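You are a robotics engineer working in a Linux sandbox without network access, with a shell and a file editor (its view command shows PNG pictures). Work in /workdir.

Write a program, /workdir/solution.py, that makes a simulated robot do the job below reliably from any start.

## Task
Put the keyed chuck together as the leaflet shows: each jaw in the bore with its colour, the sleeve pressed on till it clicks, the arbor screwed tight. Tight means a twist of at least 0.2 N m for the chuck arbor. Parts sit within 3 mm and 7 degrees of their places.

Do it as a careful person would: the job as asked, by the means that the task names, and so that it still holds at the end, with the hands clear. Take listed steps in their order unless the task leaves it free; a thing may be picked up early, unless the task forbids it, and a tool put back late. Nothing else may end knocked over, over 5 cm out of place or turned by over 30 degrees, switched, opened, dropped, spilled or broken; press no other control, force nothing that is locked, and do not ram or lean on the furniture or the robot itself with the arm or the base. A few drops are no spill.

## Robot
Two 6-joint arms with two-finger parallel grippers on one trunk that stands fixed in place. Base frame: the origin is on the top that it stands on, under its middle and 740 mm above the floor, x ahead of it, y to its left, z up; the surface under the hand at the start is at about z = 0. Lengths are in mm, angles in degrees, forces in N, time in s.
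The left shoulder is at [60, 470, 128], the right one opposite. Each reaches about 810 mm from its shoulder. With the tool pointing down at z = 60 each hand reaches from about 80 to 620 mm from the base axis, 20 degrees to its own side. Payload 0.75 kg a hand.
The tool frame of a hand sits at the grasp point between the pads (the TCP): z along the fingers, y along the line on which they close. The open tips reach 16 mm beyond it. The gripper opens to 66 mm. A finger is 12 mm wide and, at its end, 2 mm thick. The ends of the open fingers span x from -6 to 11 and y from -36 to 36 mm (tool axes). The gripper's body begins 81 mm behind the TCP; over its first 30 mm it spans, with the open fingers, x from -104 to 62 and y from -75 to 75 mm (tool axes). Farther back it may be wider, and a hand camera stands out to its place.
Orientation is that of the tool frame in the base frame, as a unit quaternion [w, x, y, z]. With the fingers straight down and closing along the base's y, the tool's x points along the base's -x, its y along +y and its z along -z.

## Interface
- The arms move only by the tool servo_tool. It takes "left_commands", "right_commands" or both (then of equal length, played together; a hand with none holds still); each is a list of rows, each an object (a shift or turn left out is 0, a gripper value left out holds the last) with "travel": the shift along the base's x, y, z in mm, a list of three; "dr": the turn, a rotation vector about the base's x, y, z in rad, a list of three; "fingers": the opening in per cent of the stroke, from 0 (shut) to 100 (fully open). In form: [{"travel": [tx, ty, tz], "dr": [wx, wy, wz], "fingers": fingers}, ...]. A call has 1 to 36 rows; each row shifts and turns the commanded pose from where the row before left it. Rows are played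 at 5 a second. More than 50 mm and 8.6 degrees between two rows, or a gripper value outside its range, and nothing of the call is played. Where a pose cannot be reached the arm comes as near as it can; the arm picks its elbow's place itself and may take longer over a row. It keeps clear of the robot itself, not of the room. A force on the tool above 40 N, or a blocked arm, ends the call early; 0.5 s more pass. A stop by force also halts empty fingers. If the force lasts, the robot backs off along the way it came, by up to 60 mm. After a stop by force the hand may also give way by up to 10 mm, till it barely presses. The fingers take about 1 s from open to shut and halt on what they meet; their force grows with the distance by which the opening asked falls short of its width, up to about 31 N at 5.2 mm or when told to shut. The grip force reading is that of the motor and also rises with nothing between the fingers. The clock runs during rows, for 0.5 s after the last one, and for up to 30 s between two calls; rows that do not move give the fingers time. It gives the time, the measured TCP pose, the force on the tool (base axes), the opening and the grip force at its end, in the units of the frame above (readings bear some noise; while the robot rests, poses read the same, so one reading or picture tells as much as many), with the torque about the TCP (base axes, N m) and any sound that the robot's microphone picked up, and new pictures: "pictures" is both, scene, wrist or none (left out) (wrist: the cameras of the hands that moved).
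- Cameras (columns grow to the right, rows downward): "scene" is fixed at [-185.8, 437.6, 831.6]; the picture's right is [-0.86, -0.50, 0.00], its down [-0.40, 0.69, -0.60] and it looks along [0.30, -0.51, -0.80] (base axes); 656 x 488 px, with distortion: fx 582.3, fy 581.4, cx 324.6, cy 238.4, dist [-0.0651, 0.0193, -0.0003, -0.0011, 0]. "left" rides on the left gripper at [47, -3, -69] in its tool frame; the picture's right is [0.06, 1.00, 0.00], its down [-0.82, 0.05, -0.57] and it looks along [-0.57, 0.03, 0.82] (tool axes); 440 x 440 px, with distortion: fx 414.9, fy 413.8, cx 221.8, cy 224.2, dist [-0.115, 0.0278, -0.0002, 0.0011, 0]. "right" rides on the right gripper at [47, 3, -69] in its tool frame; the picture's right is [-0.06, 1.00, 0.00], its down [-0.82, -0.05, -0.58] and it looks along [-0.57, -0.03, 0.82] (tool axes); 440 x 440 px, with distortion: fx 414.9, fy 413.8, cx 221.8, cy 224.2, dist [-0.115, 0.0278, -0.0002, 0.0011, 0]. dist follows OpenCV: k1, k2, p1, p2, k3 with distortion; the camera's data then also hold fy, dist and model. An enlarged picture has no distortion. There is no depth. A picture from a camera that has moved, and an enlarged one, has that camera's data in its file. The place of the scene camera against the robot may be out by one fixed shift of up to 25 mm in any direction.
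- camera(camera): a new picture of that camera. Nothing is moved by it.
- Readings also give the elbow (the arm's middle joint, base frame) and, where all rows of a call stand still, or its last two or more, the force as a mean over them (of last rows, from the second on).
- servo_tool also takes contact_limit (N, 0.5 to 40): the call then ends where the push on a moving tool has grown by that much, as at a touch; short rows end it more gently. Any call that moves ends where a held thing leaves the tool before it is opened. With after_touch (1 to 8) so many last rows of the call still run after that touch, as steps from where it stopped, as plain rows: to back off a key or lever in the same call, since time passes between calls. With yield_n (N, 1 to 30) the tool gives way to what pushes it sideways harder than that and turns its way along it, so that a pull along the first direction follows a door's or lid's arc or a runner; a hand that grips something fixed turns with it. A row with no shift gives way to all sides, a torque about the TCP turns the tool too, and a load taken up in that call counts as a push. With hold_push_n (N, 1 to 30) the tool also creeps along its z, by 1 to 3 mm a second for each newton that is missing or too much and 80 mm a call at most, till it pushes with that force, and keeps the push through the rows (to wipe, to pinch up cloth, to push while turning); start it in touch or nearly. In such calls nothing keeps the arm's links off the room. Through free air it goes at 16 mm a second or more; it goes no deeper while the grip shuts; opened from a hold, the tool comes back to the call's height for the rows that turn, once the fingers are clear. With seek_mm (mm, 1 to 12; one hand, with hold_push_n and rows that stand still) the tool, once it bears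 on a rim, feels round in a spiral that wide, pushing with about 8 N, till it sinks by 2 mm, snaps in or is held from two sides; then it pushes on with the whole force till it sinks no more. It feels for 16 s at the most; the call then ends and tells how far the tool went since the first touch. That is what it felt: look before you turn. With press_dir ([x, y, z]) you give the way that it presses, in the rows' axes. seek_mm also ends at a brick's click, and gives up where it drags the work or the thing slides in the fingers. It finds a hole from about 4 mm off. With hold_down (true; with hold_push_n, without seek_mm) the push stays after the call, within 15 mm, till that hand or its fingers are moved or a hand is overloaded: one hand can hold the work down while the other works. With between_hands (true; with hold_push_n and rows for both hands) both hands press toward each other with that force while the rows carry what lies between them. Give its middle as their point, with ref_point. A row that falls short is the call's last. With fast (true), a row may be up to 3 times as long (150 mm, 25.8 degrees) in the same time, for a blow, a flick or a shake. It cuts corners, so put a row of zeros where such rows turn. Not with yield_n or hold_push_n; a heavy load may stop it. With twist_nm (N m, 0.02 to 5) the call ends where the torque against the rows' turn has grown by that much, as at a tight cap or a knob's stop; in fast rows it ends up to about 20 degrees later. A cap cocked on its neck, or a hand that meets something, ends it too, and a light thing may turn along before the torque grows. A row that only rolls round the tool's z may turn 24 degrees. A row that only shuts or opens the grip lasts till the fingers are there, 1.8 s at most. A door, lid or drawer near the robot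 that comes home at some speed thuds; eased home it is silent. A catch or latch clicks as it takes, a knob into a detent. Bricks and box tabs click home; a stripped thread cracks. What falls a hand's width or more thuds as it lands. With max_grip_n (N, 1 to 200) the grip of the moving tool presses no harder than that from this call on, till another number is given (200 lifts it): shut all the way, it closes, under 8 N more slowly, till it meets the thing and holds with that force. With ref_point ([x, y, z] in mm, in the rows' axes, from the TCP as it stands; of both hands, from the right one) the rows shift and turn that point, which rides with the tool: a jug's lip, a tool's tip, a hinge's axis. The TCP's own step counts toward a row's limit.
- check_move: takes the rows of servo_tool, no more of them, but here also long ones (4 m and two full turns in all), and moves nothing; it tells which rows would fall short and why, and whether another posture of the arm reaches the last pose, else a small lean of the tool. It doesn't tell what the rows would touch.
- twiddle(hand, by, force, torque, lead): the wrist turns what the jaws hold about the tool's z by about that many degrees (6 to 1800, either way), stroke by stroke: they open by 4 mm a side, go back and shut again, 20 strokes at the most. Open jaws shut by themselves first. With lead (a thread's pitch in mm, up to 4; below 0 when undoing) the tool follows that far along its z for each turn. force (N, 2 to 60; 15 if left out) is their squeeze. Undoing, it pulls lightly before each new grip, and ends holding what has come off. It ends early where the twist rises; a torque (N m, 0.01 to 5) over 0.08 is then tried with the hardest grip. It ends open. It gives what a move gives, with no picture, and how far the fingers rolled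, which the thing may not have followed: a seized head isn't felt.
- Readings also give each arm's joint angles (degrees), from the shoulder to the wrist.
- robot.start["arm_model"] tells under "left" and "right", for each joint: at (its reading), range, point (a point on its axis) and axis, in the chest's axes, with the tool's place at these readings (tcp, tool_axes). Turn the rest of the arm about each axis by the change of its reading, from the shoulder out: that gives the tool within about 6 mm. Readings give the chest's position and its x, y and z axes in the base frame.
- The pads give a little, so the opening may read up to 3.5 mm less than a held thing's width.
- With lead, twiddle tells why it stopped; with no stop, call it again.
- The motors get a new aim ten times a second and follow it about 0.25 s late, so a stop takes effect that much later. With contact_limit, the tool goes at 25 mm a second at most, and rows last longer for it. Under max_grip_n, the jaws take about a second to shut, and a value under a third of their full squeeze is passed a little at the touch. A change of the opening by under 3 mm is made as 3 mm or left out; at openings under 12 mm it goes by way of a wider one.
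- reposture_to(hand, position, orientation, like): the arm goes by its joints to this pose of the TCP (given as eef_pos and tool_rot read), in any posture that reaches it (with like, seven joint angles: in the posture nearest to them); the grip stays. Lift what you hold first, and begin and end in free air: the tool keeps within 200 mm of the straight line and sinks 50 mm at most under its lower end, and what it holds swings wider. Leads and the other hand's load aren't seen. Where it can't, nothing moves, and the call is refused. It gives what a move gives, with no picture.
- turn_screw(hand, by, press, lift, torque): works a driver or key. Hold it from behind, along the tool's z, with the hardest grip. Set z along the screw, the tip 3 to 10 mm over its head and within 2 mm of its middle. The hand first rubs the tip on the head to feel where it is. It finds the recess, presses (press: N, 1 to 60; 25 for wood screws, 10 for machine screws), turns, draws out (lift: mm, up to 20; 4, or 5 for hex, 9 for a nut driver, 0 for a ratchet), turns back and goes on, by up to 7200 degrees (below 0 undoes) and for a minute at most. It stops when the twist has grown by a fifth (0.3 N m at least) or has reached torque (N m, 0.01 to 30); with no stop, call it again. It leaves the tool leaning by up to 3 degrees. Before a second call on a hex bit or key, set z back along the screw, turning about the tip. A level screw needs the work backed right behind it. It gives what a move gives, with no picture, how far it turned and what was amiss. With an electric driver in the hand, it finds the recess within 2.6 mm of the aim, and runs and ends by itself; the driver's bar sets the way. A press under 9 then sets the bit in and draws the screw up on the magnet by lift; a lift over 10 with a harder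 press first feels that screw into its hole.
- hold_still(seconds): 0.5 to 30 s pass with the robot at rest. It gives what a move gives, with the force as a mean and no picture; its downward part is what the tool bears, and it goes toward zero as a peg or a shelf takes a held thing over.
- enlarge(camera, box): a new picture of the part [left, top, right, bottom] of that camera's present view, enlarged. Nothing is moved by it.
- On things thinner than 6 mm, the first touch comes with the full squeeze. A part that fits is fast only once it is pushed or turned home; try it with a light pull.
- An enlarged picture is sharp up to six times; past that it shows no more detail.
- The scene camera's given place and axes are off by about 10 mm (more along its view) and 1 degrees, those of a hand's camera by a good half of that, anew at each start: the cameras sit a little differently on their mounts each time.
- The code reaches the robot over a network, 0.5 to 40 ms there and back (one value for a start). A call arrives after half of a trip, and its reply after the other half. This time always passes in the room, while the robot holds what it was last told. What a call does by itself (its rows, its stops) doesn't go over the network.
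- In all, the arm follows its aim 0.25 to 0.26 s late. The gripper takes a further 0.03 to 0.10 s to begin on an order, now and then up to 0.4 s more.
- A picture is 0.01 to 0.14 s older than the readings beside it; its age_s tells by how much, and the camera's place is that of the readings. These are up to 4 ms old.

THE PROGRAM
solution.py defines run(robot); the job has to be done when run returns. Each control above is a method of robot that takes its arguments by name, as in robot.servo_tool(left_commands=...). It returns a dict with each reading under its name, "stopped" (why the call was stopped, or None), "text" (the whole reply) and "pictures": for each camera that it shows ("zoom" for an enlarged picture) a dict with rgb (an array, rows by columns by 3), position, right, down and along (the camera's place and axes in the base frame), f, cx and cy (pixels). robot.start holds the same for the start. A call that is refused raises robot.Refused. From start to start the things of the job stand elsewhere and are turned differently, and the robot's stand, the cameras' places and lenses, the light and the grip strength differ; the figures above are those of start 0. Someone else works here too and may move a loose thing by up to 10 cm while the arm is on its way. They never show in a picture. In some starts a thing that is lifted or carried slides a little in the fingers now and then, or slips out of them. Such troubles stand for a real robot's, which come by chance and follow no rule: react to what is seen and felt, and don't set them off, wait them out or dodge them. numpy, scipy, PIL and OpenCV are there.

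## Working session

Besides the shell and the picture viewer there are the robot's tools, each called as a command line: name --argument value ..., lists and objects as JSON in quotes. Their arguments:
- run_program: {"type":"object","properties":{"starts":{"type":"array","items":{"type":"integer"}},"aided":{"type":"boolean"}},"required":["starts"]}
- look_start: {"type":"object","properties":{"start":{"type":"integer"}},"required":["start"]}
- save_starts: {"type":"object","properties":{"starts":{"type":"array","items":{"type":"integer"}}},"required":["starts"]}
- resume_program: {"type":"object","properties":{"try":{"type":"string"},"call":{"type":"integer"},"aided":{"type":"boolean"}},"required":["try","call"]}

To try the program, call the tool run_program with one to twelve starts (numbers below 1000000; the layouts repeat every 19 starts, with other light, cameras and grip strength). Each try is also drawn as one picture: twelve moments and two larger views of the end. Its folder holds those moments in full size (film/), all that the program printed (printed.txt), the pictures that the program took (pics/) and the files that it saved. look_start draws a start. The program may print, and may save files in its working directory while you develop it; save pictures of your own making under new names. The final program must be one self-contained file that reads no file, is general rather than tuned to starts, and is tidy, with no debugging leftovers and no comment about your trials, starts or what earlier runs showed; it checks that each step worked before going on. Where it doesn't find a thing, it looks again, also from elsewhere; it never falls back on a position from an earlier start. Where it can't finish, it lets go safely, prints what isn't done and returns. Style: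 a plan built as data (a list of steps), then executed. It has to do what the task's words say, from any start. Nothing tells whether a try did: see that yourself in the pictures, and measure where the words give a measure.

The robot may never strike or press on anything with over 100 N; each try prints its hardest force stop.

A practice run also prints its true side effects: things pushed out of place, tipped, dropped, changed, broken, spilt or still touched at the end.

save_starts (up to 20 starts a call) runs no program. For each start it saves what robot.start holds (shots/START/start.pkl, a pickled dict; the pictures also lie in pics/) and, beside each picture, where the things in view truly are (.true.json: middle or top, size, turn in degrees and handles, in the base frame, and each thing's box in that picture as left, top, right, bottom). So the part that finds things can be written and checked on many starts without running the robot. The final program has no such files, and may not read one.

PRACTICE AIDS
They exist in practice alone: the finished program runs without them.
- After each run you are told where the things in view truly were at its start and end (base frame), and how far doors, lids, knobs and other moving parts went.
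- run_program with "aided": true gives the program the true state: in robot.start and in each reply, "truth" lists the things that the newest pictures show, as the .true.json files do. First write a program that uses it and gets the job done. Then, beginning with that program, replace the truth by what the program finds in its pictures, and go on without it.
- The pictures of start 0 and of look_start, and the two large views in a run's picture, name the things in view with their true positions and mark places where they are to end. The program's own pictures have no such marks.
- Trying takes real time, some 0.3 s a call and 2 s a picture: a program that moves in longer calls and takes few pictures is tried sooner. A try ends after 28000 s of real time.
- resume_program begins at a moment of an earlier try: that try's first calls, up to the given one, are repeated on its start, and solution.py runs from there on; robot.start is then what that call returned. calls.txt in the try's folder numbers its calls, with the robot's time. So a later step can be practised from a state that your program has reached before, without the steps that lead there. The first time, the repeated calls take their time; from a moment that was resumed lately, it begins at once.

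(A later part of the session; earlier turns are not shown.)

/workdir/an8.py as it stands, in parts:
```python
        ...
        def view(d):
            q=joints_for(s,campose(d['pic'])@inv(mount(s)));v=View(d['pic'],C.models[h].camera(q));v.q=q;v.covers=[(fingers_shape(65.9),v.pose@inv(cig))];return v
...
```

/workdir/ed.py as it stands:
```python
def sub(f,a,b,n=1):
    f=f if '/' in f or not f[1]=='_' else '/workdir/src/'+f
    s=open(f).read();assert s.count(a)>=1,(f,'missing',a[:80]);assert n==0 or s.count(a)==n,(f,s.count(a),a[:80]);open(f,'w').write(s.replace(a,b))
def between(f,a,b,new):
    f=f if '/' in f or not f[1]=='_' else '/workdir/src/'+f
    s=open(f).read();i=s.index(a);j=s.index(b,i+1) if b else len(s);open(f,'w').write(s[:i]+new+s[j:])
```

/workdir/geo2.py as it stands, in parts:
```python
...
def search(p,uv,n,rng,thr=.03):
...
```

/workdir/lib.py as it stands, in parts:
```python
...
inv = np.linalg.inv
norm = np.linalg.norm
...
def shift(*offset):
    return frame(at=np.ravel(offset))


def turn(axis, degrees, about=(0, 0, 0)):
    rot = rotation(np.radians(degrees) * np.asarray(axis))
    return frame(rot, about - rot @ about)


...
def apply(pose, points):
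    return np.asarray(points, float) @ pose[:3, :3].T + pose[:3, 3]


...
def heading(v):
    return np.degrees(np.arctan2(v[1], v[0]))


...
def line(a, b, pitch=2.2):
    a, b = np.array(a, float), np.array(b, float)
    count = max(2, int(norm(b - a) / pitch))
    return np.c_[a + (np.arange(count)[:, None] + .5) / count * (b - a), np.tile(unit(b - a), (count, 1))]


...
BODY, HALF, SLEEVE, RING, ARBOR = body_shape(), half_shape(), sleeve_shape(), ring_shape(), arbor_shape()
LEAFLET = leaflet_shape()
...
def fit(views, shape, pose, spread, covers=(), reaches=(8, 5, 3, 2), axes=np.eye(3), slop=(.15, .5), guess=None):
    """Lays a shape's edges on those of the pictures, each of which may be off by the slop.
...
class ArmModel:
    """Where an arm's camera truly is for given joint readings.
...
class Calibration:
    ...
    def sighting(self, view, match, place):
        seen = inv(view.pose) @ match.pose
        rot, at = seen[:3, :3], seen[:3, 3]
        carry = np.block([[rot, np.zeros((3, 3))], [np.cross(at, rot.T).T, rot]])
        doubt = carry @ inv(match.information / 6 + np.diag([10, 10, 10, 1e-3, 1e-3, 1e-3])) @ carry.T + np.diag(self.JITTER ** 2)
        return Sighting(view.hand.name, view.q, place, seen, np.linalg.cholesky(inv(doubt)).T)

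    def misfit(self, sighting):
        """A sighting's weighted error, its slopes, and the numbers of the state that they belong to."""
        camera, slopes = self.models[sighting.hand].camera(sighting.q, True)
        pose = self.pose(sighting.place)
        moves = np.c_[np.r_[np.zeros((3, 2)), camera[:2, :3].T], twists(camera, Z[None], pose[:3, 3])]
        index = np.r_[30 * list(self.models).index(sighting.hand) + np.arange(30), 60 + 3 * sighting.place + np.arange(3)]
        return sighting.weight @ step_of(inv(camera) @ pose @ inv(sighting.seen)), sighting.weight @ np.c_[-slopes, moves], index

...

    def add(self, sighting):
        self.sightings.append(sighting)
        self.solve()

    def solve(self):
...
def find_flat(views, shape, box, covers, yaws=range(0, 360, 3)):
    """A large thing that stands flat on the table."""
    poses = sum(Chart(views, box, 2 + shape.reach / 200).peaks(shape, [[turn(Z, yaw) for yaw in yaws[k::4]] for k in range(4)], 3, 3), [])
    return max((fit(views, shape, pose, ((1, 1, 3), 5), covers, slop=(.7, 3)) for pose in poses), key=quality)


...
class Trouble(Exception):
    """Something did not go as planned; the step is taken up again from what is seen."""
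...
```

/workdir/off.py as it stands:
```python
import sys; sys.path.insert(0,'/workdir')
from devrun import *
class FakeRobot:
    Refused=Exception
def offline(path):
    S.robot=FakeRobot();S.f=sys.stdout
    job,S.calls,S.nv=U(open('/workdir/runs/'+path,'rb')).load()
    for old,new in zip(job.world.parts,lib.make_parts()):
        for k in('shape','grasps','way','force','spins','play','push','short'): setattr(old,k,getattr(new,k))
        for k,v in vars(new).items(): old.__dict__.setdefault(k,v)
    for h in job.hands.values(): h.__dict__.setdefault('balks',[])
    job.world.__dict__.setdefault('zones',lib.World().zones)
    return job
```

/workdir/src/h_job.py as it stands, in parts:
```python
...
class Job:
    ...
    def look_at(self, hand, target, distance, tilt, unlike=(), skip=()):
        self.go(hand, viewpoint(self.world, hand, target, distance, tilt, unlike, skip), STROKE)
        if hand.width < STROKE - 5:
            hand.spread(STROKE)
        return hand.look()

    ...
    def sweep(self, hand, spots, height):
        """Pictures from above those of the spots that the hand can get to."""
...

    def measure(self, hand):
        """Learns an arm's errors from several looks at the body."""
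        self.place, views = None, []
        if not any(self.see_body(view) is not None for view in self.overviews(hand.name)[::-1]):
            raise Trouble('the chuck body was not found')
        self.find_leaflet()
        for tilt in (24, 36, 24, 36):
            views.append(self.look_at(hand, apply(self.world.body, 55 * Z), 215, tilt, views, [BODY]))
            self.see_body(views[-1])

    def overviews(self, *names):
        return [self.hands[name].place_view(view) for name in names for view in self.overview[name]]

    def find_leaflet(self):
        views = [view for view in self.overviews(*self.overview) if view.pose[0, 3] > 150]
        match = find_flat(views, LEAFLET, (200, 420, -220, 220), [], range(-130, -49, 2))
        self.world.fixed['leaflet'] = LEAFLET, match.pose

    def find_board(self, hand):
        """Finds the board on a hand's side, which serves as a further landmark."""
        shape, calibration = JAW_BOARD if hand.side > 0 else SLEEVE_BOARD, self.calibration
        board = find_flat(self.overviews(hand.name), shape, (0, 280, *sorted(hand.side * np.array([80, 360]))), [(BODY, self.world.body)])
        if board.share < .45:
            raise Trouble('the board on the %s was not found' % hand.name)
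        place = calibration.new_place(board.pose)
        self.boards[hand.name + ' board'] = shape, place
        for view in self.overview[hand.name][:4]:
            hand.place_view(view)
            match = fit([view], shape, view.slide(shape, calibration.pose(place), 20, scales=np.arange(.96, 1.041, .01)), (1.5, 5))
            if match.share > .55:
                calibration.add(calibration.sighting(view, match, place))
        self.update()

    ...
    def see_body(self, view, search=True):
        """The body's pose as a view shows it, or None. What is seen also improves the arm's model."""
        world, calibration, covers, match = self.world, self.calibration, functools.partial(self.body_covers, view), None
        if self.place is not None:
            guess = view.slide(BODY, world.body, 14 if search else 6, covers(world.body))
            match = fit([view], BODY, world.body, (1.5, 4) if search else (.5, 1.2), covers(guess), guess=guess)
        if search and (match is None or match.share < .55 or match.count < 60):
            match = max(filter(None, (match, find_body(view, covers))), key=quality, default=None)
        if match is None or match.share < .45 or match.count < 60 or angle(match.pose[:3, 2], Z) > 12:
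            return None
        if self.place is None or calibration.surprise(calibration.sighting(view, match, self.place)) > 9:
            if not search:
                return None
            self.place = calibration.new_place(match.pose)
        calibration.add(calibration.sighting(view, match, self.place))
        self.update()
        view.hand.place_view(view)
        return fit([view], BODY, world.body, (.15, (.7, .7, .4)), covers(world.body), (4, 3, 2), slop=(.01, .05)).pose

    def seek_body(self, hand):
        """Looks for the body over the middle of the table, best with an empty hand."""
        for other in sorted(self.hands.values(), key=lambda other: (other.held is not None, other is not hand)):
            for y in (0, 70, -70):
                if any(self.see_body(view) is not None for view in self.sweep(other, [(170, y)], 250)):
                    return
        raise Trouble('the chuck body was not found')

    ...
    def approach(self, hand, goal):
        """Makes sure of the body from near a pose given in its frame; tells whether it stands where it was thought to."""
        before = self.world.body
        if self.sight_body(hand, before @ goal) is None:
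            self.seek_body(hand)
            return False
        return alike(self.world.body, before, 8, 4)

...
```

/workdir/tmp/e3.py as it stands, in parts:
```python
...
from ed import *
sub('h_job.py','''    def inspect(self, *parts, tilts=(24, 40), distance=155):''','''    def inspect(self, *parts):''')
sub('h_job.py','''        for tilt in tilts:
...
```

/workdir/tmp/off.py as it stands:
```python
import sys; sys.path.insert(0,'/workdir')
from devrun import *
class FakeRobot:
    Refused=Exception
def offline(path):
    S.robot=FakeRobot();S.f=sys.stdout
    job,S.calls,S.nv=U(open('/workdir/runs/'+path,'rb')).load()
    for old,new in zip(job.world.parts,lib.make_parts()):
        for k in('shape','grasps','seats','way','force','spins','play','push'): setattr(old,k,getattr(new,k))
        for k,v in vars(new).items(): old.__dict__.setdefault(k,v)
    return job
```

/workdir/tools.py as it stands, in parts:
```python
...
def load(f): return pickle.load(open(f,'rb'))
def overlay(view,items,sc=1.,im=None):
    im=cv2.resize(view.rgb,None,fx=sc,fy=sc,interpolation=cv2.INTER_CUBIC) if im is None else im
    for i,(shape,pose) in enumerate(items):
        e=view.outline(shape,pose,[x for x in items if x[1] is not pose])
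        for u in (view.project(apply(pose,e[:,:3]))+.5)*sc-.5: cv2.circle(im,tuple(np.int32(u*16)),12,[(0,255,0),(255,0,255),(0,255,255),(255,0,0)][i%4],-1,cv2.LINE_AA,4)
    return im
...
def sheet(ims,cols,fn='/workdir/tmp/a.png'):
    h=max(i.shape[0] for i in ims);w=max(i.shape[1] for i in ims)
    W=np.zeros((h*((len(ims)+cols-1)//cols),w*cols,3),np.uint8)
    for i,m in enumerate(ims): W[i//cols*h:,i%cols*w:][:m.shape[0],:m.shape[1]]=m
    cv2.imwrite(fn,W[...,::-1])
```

```bash
cd /workdir; cat > e1.py <<'E'
from ed import *
between('h_job.py','    def find_leaflet(self):','    def find_board(','''    def find_leaflet(self):
        """Finds the line of the leaflet's foot, and then its ends along that line."""
        views = [view for view in self.overviews(*self.overview) if view.pose[0, 3] > 150]
        pose = find_flat(views, LEAFLET, (200, 420, -220, 220), [], range(-130, -49, 2)).pose
        matches = [fit(views, LEAFLET, pose @ shift(x, 0, 0), ((1, 1, 3), 5), slop=(.7, 3)) for x in range(-150, 151, 10)]
        self.world.fixed['leaflet'] = LEAFLET, max(matches, key=lambda match: match.share * match.count ** .3).pose

''')
between('h_job.py','    def measure(self, hand):','    def overviews(','''    def measure(self, hand):
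        """Learns an arm's errors from several looks at the body, all over again if they do not agree."""
        calibration, earlier, self.place = self.calibration, list(self.calibration.sightings), None
        found = any(self.see_body(view) is not None for view in self.overviews(hand.name)[::-1])
        for _ in range(4):
            if not found:
                self.seek_body([hand])
            self.find_leaflet()
            views, place, seen = [], self.place, 0
            for tilt in (24, 36, 24, 36):
                views.append(self.look_at(hand, apply(self.world.body, 55 * Z), 215, tilt, views, [BODY]))
                seen += self.see_body(views[-1]) is not None
            if seen > 2 and self.place == place and calibration.strain(hand.name) < 4.5:
                return
            calibration.sightings, self.place, found = list(earlier), None, False
            calibration.solve()
        raise Trouble('the chuck body does not keep still')

''')
sub('h_job.py','''    def seek_body(self, hand):
        """Looks for the body over the middle of the table, best with an empty hand."""
        for other in sorted(self.hands.values(), key=lambda other: (other.held is not None, other is not hand)):
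            for y in (0, 70, -70):
                if any(self.see_body(view) is not None for view in self.sweep(other, [(170, y)], 250)):
                    return
''','''    def seek_body(self, hands):
        """Looks for the body over the middle of the table, best with an empty hand."""
        for hand in sorted(hands, key=lambda hand: (hand.held is not None, abs(hand.pose[1, 3]))):
            for y in (0, 70, -70):
                if any(self.see_body(view) is not None for view in self.sweep(hand, [(170, y)], 250)):
                    return
''')
sub('h_job.py','self.seek_body(hand)','self.seek_body(self.hands.values())',2)
sub('h_job.py','self.place)) > 9:','self.place)) > 5.5:')
sub('d_model.py','''    def add(self, sighting):
''','''    def strain(self, hand):
        """How far, in standard deviations all told, an arm's model and its sightings are from what is to be expected."""
        misfits = [self.misfit(sighting)[0] for sighting in self.sightings if sighting.hand == hand]
        return norm(np.concatenate([self.models[hand].errors.ravel() / ArmModel.SPREAD, *misfits]))

    def add(self, sighting):
''')
E
python e1.py; python build.py; cat > an43.py <<'E'
from off import *
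from lib import *
import re,resource
for d in sorted(glob.glob('runs/056_*')+glob.glob('runs/050_*')+glob.glob('runs/04[689]_*')):
    cks=sorted(int(re.search(r'ck_(\d+)',f)[1]) for f in glob.glob(d+'/ck_[0-9]*.pkl'))
    job=offline(d[5:]+f'/ck_{cks[1]}.pkl');t0=time.time();job.find_leaflet();P=job.world.fixed['leaflet'][1]
    t=[t for n in(3,5,12) for t in load(d+f'/v{n:03d}.pkl')['truth'] if 'leaflet' in t['name']][0]
    T=shift(*t['centre'][:2],0)@turn(Z,t['yaw']);o=inv(T)@P
    # strain with the first five sightings only
    c=job.calibration;al=c.sightings;st=[]
    for h in c.models:
        k=[i for i,s in enumerate(al) if s.hand==h][0];c.sightings=al[:k+5];c.solve();c.solve();st.append(round(float(c.strain(h)),1))
    print(d[5:],o[:2,3].round().tolist(),round(heading(o[:3,0])),st,end=' | ')
print(time.time()-t0,resource.getrusage(resource.RUSAGE_SELF).ru_maxrss/1e3)
E
python an43.py
```

```text
046_start1 [2.0, 1.0] -1 [1.7, 2.2] | 046_start2 [5.0, 14.0] 1 [2.5, 2.2] | 046_start3 [-3.0, -1.0] 0 [2.1, 2.8] | 046_start4 [-4.0, -2.0] 0 [2.3, 3.3] | 046_start5 [-0.0, -1.0] 1 [2.5, 2.0] | 046_start6 [3.0, 3.0] 0 [1.9, 2.3] | 048_start10 [4.0, -2.0] -1 [2.2, 2.2] | 048_start11 [-1.0, -2.0] 0 [1.9, 2.2] | 048_start12 [1.0, -1.0] 0 [2.4, 2.9] | 048_start7 [-0.0, -2.0] 0 [2.2, 2.4] | 048_start8 [4.0, -1.0] -1 [2.8, 3.2] | 048_start9 [-2.0, -2.0] 0 [3.4, 1.7] | 049_start13 [-0.0, 4.0] 0 [2.4, 2.5] | 049_start14 [-6.0, -1.0] 0 [2.7, 2.2] | 049_start15 [-0.0, 1.0] -1 [2.6, 2.6] | 049_start16 [-7.0, -2.0] -1 [3.2, 2.8] | 049_start17 [7.0, 7.0] -1 [2.5, 1.9] | 049_start18 [-0.0, 3.0] 0 [2.1, 2.1] | 050_start38 [-14.0, 2.0] 0 [1.8, 2.3] | 050_start46 [3.0, 1.0] -1 [2.3, 3.2] | 050_start50 [0.0, -1.0] 0 [3.1, 2.6] | 050_start51 [-0.0, 4.0] 0 [2.6, 2.4] | 050_start52 [-3.0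, 1.0] 0 [2.6, 1.9] | 050_start55 [-1.0, 7.0] -1 [2.7, 2.0] | 050_start56 [-1.0, 3.0] 0 [2.2, 3.0] | 050_start57 [-1.0, 3.0] 0 [2.5, 1.8] | 056_start62 [-2.0, -3.0] 1 [2.3, 2.1] | 056_start63 [29.0, 14.0] -2 [12.5, 2.8] | 056_start64 [8.0, 26.0] -3 [2.3, 1.8] | 056_start65 [4.0, -1.0] -1 [1.9, 2.5] | 056_start66 [-1.0, -2.0] 0 [2.3, 2.1] | 056_start67 [3.0, -1.0] -1 [2.7, 2.4] | 056_start68 [-0.0, -2.0] 0 [1.9, 2.4] | 056_start69 [1.0, -1.0] 0 [2.4, 3.0] | 056_start70 [-0.0, 4.0] 0 [2.5, 2.0] | 056_start71 [-4.0, 1.0] 0 [2.9, 2.2] | 2.547183036804199 376.18
```

```bash
cd /workdir; cat > an44.py <<'E'
from off import *
from lib import *
import re
ims=[]
for d in ('runs/056_start64','runs/046_start2'):
    cks=sorted(int(re.search(r'ck_(\d+)',f)[1]) for f in glob.glob(d+'/ck_[0-9]*.pkl'))
    job=offline(d[5:]+f'/ck_{cks[1]}.pkl');job.find_leaflet();P=job.world.fixed['leaflet'][1]
    t=[t for n in(3,5,12) for t in load(d+f'/v{n:03d}.pkl')['truth'] if 'leaflet' in t['name']][0]
    T=shift(*t['centre'][:2],0)@turn(Z,t['yaw'])
    vs=[v for v in job.overviews('left','right') if v.pose[0,3]>150]
    print(len(vs),fit(vs,LEAFLET,T,((1,1,3),5),slop=(.7,3))[1:4],fit(vs,LEAFLET,P,((1,1,3),5),slop=(.7,3))[1:4])
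    for v in vs[:1]+vs[2:4]: ims.append(overlay(v,[(LEAFLET,P),(LEAFLET,T)],1))
sheet(ims,3)
E
python an44.py
```

```text
5 (np.float64(0.15051950157267888), np.float64(0.5), 209) (np.float64(0.5867668678740543), np.float64(0.5), 195)
6 (np.float64(0.7069006252541571), np.float64(0.5), 321) (np.float64(0.9265468828077627), np.float64(0.5), 330)
```

View /workdir/tmp/a.png

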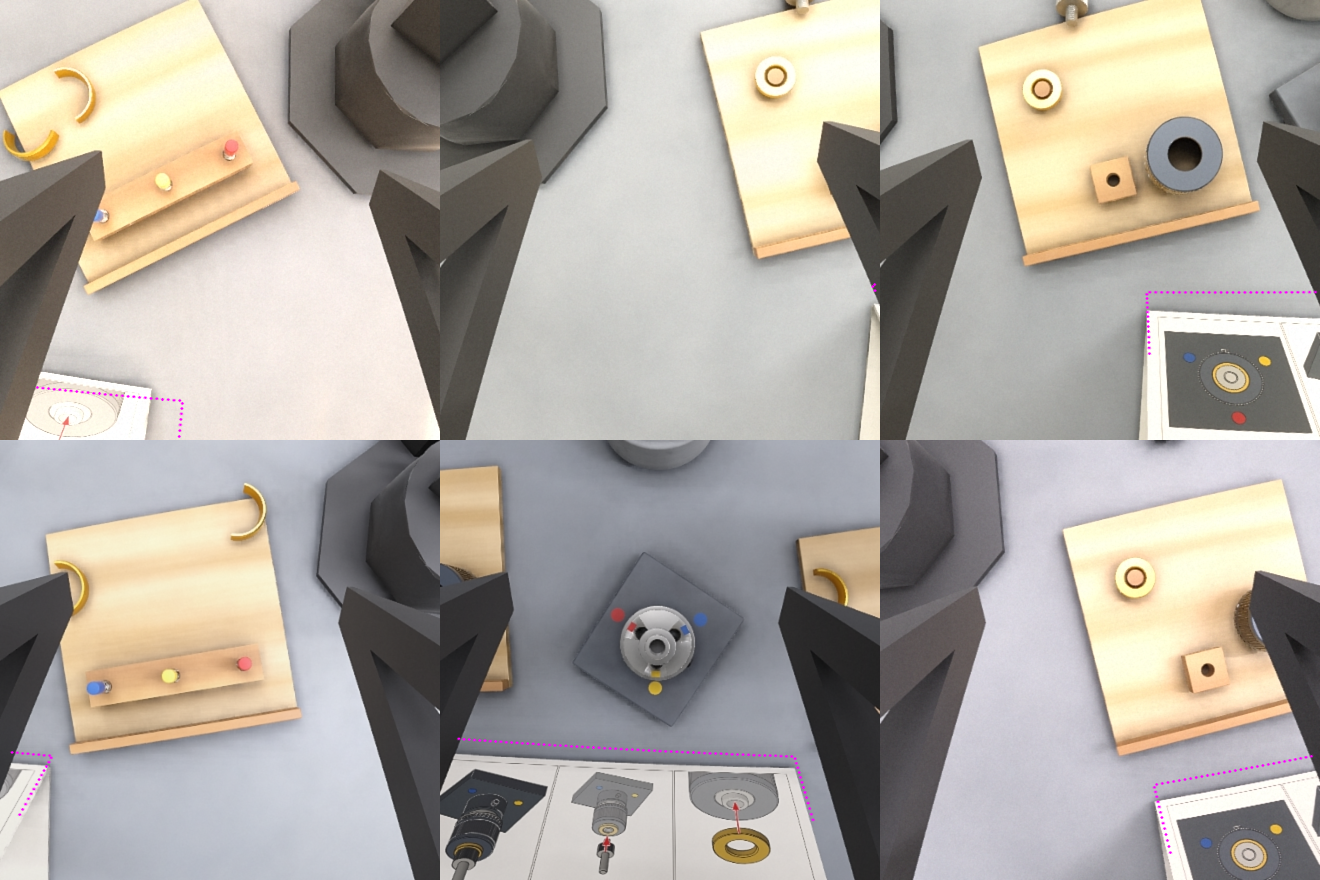

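```bash
cd /workdir && ls && wc -l src/*.py
```

```text
__pycache__
an1.py
an10.py
an11.py
an12.py
an13.py
an14.py
an15.py
an16.py
an17.py
an18.py
an19.py
an2.py
an20.py
an21.py
an22.py
an23.py
an24.py
an24b.py
an25.py
an25b.py
an26.py
an27.py
an28.py
an29.py
an3.py
an30.py
an31.py
an32.py
an33.py
an34.py
an35.py
an36.py
an37.py
an38.py
an39.py
an4.py
an40.py
an41.py
an42.py
an43.py
an44.py
an5.py
an6.py
an7.py
an8.py
an9.py
build.py
dev.py
devrun.py
e1.py
ed.py
full.py
geo1.py
geo2.py
geo3.py
geo4.py
geo5.py
geo6.py
held.py
lib.py
mont.py
n
o
off.py
pics
plan19.py
pp
rescan.py
runs
s
sends.py
shots
show.py
solution.py
src
start0
survey.py
t.py
t2.py
t3.py
tmp
tools.py
    92 src/a_base.py
   248 src/b_shapes.py
   284 src/c_vision.py
   158 src/d_model.py
   128 src/e_find.py
   193 src/f_hand.py
   429 src/g_world.py
   706 src/h_job.py
  2238 total
```

```bash
cd /workdir && cat src/a_base.py src/b_shapes.py
```

```text
"""Assembles the keyed chuck: jaws, split nut halves, sleeve, back ring and arbor.

Poses are 4 x 4 matrices, lengths are in mm and angles in degrees unless a name says otherwise.
"""
import collections
import contextlib
import copy
import functools
import itertools

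import cv2
import numpy as np
from scipy.optimize import least_squares
from scipy.spatial.transform import Rotation

# ---------------------------------------------------------------- rigid motions

X, Y, Z = np.eye(3)
inv = np.linalg.inv
norm = np.linalg.norm


def unit(v):
    return v / (norm(v, axis=-1, keepdims=True) + 1e-12)


def rotation(vector):
    """Rotation matrix of a rotation vector in rad."""
    return cv2.Rodrigues(np.array(vector, float))[0]


def rotvec(matrix):
    return Rotation.from_matrix(matrix[:3, :3]).as_rotvec()


def frame(rot=np.eye(3), at=(0, 0, 0)):
    pose = np.eye(4)
    pose[:3, :3], pose[:3, 3] = rot, at
    return pose


def shift(*offset):
    return frame(at=np.ravel(offset))


def turn(axis, degrees, about=(0, 0, 0)):
    rot = rotation(np.radians(degrees) * np.asarray(axis))
    return frame(rot, about - rot @ about)


def motion(step):
    """The pose of a small step: rotation vector in rad, then shift."""
    return frame(rotation(step[:3]), step[3:6])


def step_of(pose):
    return np.r_[rotvec(pose), pose[:3, 3]]


def apply(pose, points):
    return np.asarray(points, float) @ pose[:3, :3].T + pose[:3, 3]


def angle(a, b):
    return np.degrees(np.arccos(np.clip(np.dot(unit(a), unit(b)), -1, 1)))


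def heading(v):
    return np.degrees(np.arctan2(v[1], v[0]))


def wrap(degrees, period=360):
    return (degrees + period / 2) % period - period / 2


def align(a, b):
    """The smallest turn that takes direction a to direction b."""
    axis = np.cross(a, b)
    return turn(unit(axis) if norm(axis) > 1e-9 else unit(np.cross(a, (1, 2, 3))), angle(a, b))


def blend(a, b, share):
    return frame(rotation(share * rotvec(b @ inv(a))) @ a[:3, :3], a[:3, 3] + share * (b[:3, 3] - a[:3, 3]))


def gap(a, b):
    """Distance and angle between two poses."""
    return norm(a[:3, 3] - b[:3, 3]), np.degrees(norm(rotvec(a @ inv(b))))


def alike(a, b, distance, degrees):
    return gap(a, b)[0] < distance and gap(a, b)[1] < degrees


# ---------------------------------------------------------------- shapes
# An edge is a row of six numbers: a point and the direction of the edge there.


def circle(radius, z, centre=(0, 0), span=360, pitch=2.2):
    count = max(12, int(np.radians(span) * radius / pitch))
    a = np.radians((np.arange(count) + .5) / count * span - span / 2)
    return np.c_[centre[0] + radius * np.cos(a), centre[1] + radius * np.sin(a), 0 * a + z, -np.sin(a), np.cos(a), 0 * a]


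def line(a, b, pitch=2.2):
    a, b = np.array(a, float), np.array(b, float)
    count = max(2, int(norm(b - a) / pitch))
    return np.c_[a + (np.arange(count)[:, None] + .5) / count * (b - a), np.tile(unit(b - a), (count, 1))]


def polygon(corners, pitch=2.2):
    return np.vstack([line(corners[i - 1], corners[i], pitch) for i in range(len(corners))])


def rectangle(x0, x1, y0, y1, z, pitch=2.2):
    return polygon([(x0, y0, z), (x1, y0, z), (x1, y1, z), (x0, y1, z)], pitch)


def lattice(*ranges):
    return np.stack(np.meshgrid(*ranges, indexing='ij'), -1).reshape(-1, len(ranges))


def rings(*spots, span=360, pitch=3):
    """Points on circles given as (radius, z)."""
    return np.vstack([circle(r, z, span=span, pitch=pitch)[:, :3] for r, z in spots])


def placed(pose, edges):
    return np.c_[apply(pose, edges[:, :3]), edges[:, 3:] @ pose[:3, :3].T]


class Lathe:
    """A solid turned about z from a closed (radius, z) profile; with `cut`, only its part at x > cut."""

    def __init__(self, profile, cut=None):
        self.profile, self.cut = np.array(profile, float), cut
        self.low = np.array([0, self.profile[:, 1].min()]) - 12
        mask = np.zeros(np.int32((self.profile.max(0) + 12 - self.low) * 10)[::-1], np.uint8)
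        for side in (1, -1):
            cv2.fillPoly(mask, [np.int32(np.round((self.profile * (side, 1) - self.low) * 10))], 1)
        self.field = (cv2.distanceTransform(1 - mask, cv2.DIST_L2, 5) - cv2.distanceTransform(mask, cv2.DIST_L2, 5)) / 10

    def distance(self, p):
        r, z = (np.hypot(p[..., 0], p[..., 1]) - self.low[0]) * 10 + .5, (p[..., 2] - self.low[1]) * 10 + .5
        i, j = np.clip(z, 0, len(self.field) - 1), np.minimum(r, self.field.shape[1] - 1)
        d, beyond = self.field[i.astype(int), j.astype(int)], np.hypot(z - i, r - j) / 10
        d = np.where(beyond > 0, np.maximum(d, beyond + 12), d)
        return d if self.cut is None else np.maximum(d, self.cut - p[..., 0])

    def points(self):
        rim = np.vstack([line((*a, 0), (*b, 0), 4)[:, :2] for a, b in zip(self.profile, np.roll(self.profile, 1, 0)) if a[0] + b[0]])
        spots = [spot for spot in np.r_[self.profile, rim[::2]] if spot[0] > 0]
        return rings(*spots, span=360 if self.cut is None else 184, pitch=4)


class Block:
    def __init__(self, x0, x1, y0, y1, z0, z1):
        self.low, self.high = np.array([x0, y0, z0], float), np.array([x1, y1, z1], float)

    def distance(self, p):
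        d = np.maximum(self.low - p, p - self.high)
        return norm(np.maximum(d, 0), axis=-1) + np.minimum(d.max(-1), 0)

    def points(self, pitch=18):
        points = lattice(*(np.linspace(a, b, 2 + int((b - a) / pitch)) for a, b in zip(self.low, self.high)))
        return points[self.distance(points) > -.01]


class Wedge:
    """A convex solid from faces given as (outward normal, point)."""

    def __init__(self, faces):
        self.normals = unit(np.array([normal for normal, _ in faces], float))
        self.levels = (self.normals * [point for _, point in faces]).sum(1)

    def distance(self, p):
        return (p @ self.normals.T - self.levels).max(-1)


class Shape:
    """Edges to be matched in pictures, round walls that give outlines, and solids that hide and collide.

    `skin` lists points by their paint; `grain` holds edges that are there in kind but not in a known place.
    """

    def __init__(self, curves, walls, solids, middle, reach, skin=None, grain=()):
        self.curves, self.grain = np.vstack([np.zeros((0, 6)), *curves]), np.vstack([np.zeros((0, 6)), *grain])
        self.walls, self.solids, self.skin = walls, solids, skin or {}
        self.middle, self.reach = np.array(middle, float), reach
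        self.round = isinstance(solids[0], Lathe) and solids[0].cut is None and len(solids) == 1

    def points(self):
        return np.vstack([solid.points() for solid in self.solids])

    def distance(self, points):
        return np.min([solid.distance(points) for solid in self.solids], axis=0)

    def edges(self, eye):
        found = [self.curves]
        for r0, z0, r1, z1 in self.walls:
            facing = (r0 + (r1 - r0) / (z1 - z0) * (eye[2] - z0)) / (np.hypot(*eye[:2]) + 1e-9)
            for side in (1, -1) if abs(facing) < 1 else ():
                a = np.arctan2(eye[1], eye[0]) + side * np.arccos(facing)
                c, s = np.cos(a), np.sin(a)
                if self.solids[0].cut is None or c > .03:
                    found.append(line((r0 * c, r0 * s, z0), (r1 * c, r1 * s, z1), 1.4))
        return np.vstack(found)

    def hides(self, points, eye):
        """Which of the points (own frame) cannot be seen from the eye."""
        way = unit(eye - points)
        along = ((self.middle - points) * way).sum(1)
        half = np.sqrt(np.maximum(self.reach ** 2 - norm(self.middle - points, axis=1) ** 2 + along ** 2, 0))
        t, end = np.maximum(along - half, .4), np.minimum(along + half, norm(eye - points, axis=1))
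        hidden = np.zeros(len(points), bool)
        live = np.flatnonzero((half > 0) & (t < end))
        while len(live):
            d = self.distance(points[live] + way[live] * t[live, None])
            hidden[live[d < -.25]] = True
            t[live] += np.maximum(d + .25, np.clip(t[live] / 25, .5, 2))
            live = live[(d >= -.25) & (t[live] < end[live])]
        return hidden


# The chuck body's frame: the origin on the table under its axis, the red bore towards +y.
STAND_TOP, FLANGE, COLLAR, SHOULDER, SPIGOT = 19.85, 56.8, 62.0, 95.85, 100.5
BORE_RADIUS, BORE_LEAN, DOT_RADIUS = 13.65, 13.5, 39.1
PITCH = 1
BORES = {'red': 90, 'yellow': 210, 'blue': 330}


def body_shape():
    curves = [rectangle(-54, 54, -49.1, 49.1, STAND_TOP, 4), circle(24.35, COLLAR), circle(27.45, FLANGE), circle(27.45, 54.1, pitch=4),
              circle(11.93, SHOULDER), circle(7.86, SPIGOT, pitch=1.6), circle(5.1, SPIGOT, pitch=1.2)]
    skin = {}
    for colour, azimuth in BORES.items():
        marks = [circle(5.5, STAND_TOP, (DOT_RADIUS, 0), pitch=1.2), rectangle(19.8, 24.2, -3.2, 3.2, COLLAR, 1.2),
                 circle(4.96, COLLAR, (BORE_RADIUS, 0))]
        curves += [placed(turn(Z, azimuth), mark) for mark in marks]
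        skin[colour] = apply(turn(Z, azimuth), rings((3, STAND_TOP)) + X * DOT_RADIUS)
    profile = [(0, 19), (24.9, 19), (24.9, 45), (19.6, 45), (19.6, 54.1), (27.45, 54.1), (27.45, FLANGE), (24.35, FLANGE),
               (24.35, COLLAR), (7.6, COLLAR), (11.93, 79.6), (11.93, SHOULDER), (7.86, SHOULDER), (7.86, SPIGOT), (0, SPIGOT)]
    walls = [(11.93, 79.6, 11.93, SHOULDER), (7.6, COLLAR, 11.93, 79.6), (24.9, STAND_TOP, 24.9, 45)]
    solids = [Lathe(profile), Block(-54, 54, -49.1, 49.1, -10, STAND_TOP), Block(-4, 4, -33, -24, 27, 36)]
    return Shape(curves, walls, solids, (0, 0, 25), 80, skin)


def jaw_shape(colour):
    curves = [circle(4.62, 54, pitch=.9), circle(4.62, 39, pitch=1.1), circle(4.7, 23.8, pitch=1.4), circle(4.6, 8, pitch=1.4)]
    walls = [(4.62, 38.7, 4.62, 54), (4.55, 9, 4.55, 38.7), (1.8, 1, 4.5, 8)]
    solid = Lathe([(0, 0), (1.5, 0), (4.5, 8), (4.5, 54), (0, 54)])
    skin = {colour: rings((2, 54), (4.5, 51), (4.5, 47), (4.5, 42)), 'grey': rings((4.5, 34), (4.5, 28))}
    return Shape(curves, walls, [solid], (0, 0, 27), 28, skin)


NUT_PROFILE, NUT_SPAN = [(19.4, 0), (24.5, 0), (24.5, 8.3), (23.6, 10), (21.9, 10)], 176.8


def half_ends(pitch):
    """The edges of a nut half's two end faces."""
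    return np.vstack([placed(turn(Z, side * NUT_SPAN / 2), polygon([(r, 0, z) for r, z in NUT_PROFILE], pitch)) for side in (1, -1)])


def half_shape():
    curves = [circle(r, z, span=NUT_SPAN, pitch=pitch) for (r, z), pitch in zip(NUT_PROFILE, (1.8, 1.8, 2.5, 3.5, 1.8))]
    skin = {'yellow': rings((22.7, 10), (22, 0), (24.5, 4), (20.6, 4.8), span=170, pitch=4)}
    return Shape([*curves, half_ends(1)], [(24.5, 0, 24.5, 8.3)], [Lathe(NUT_PROFILE, .6)], (12.5, 0, 5), 28, skin)


def sleeve_shape():
    curves = [circle(27.2, 37.9, pitch=3), circle(26.25, 39, pitch=3), circle(12.4, 39, pitch=1.5), circle(27.2, 0, pitch=6),
              circle(24.9, 0, pitch=6)]
    solid = Lathe([(24.9, 0), (27.3, 0), (27.3, 37.9), (26.25, 39), (12.4, 39), (12.4, 36), (24.9, 36)])
    skin = {'grey': rings((16, 39), (23, 39), pitch=8), 'dark': rings((27.3, 12), (27.3, 26), pitch=10)}
    return Shape(curves, [(27.4, 5, 27.4, 37)], [solid], (0, 0, 19.5), 34, skin)


def ring_shape():
    curves = [circle(16, 4.6, pitch=1.5), circle(16, .4, pitch=1.5), circle(9.1, 5), circle(8.3, 4.2), circle(9.1, 0), circle(8.3, .8)]
    solid = Lathe([(9.1, 0), (15.6, 0), (16, .4), (16, 4.6), (15.6, 5), (9.1, 5), (8.3, 4.2), (8.3, .8)])
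    return Shape(curves, [(16, .4, 16, 4.6)], [solid], (0, 0, 2.5), 17, {'yellow': rings((12.5, 5), (12.5, 0), (16, 2.5), pitch=4)})


def arbor_shape():
    curves = [circle(13, 14, pitch=1.6), circle(13, 30, pitch=1.6), circle(5.2, 66, pitch=1.3), circle(6, 65.2, pitch=1.3),
              circle(4.3, 0, pitch=1.6), circle(6, 30)]
    walls = [(4.8, 1, 4.8, 14), (13, 14, 13, 30), (6, 30, 6, 65.2)]
    solid = Lathe([(0, 0), (4, 0), (4.8, 1), (4.8, 14), (13, 14), (13, 30), (6, 30), (6, 65.2), (5.2, 66), (0, 66)])
    grain = [line(point, point + 12 * Z, 3) for point in rings((13, 16), pitch=4)]
    skin = {'grey': rings((13, 18), (13, 26), (6, 40), (6, 58), (9.5, 30), pitch=6)}
    return Shape(curves, walls, [solid], (0, 0, 33), 35, skin, grain)


def board_shape(fitting, holes, peg=()):
    x0, x1, y0, y1, _, top = fitting
    curves = [rectangle(-95, 95, -95, 87, 9, 6), rectangle(-95, 95, 87, 95, 25, 6), rectangle(x0, x1, y0, y1, top, 4)]
    solids = [Block(-95, 95, -95, 95, -20, 9), Block(-95, 95, 87, 95, 0, 25), Block(*fitting), *peg]
    return Shape(curves + [circle(5.2, top, hole) for hole in holes], [], solids, (0, 0, 9), 140)


def leaflet_shape():
    foot, knee = np.array([(-210, -96, 0), (210, -96, 0)]), 60 * np.array([0, .577, 1])
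    solid = Wedge([((0, -1, .577), foot[0]), (-X, -255 * X), (X, 255 * X), (Z, 265 * Z), (Y, 97 * Y), (-Z, foot[0])])
    return Shape([line(*foot, 5), *(line(end, end + knee, 5) for end in foot)], [], [solid], (0, -96, 0), 400)


def finger_corners(width, depth, side):
    """The four corners of a finger's cross-section at a depth behind its tip."""
    inner, outer = width / 2 + .07 * depth, width / 2 + min(.25 + .376 * depth, 24)
    return np.array([(x, side * y, TIP - depth) for x in (-5.2 - .287 * depth, 5.2 + .228 * depth) for y in (inner, outer)])


def fingers_shape(width):
    curves, solids = [], []
    for side in (1, -1):
        near, middle, far = (finger_corners(width, depth, side) for depth in (0, 30, 50))
        curves += [line(near[0], near[2], .8), line(near[0], far[0], 1.5), line(near[3], middle[3], 1.5)]
        solids.append(Wedge([(Z, near[0]), (-Z, -70 * Z), ((-1, 0, .287), near[0] - .3 * X), ((1, 0, .228), near[2] + .3 * X),
                             ((0, -side, -.07), near[0] - .3 * side * Y), ((0, side, .376), near[1] + .8 * side * Y)]))
    return Shape(curves, [], solids, (0, 0, 0), 95)


@functools.cache
def hand_points(width):
    """Points on the fingers, and on the bulk behind them, in the grip's frame."""
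    fingers = []
    for side, depth in itertools.product((1, -1), (0, 3, 6, 10, 14, 19, 25, 32, 40, 50, 62, 75)):
        corners = finger_corners(width, depth, side) + np.outer([0, 1, 0, 1], side * Y) * max(0, 1.5 - depth / 4)
        fingers += [corners[:2] + share * (corners[2:] - corners[:2]) for share in np.linspace(0, 1, 3 + depth // 16)]
    bulk = [Block(-32, 30, -77, 77, -112, -72), Block(30, 66, -14, 14, -95, -62), Block(-110, -32, -30, 30, -150, -98),
            Block(-38, 38, -38, 38, -230, -112)]
    return np.vstack(fingers), np.vstack([block.points(24) for block in bulk])


TIP = 16
BODY, HALF, SLEEVE, RING, ARBOR = body_shape(), half_shape(), sleeve_shape(), ring_shape(), arbor_shape()
LEAFLET = leaflet_shape()
JAW_BOARD = board_shape((-70, 70, 30, 60, 0, 31), [])
SLEEVE_BOARD = board_shape((-5, 25, 30, 60, 0, 25), [(10, 45)], [Block(40, 56, -48, -32, 0, 16.5), Block(43, 53, -45, -35, 0, 22)])
```

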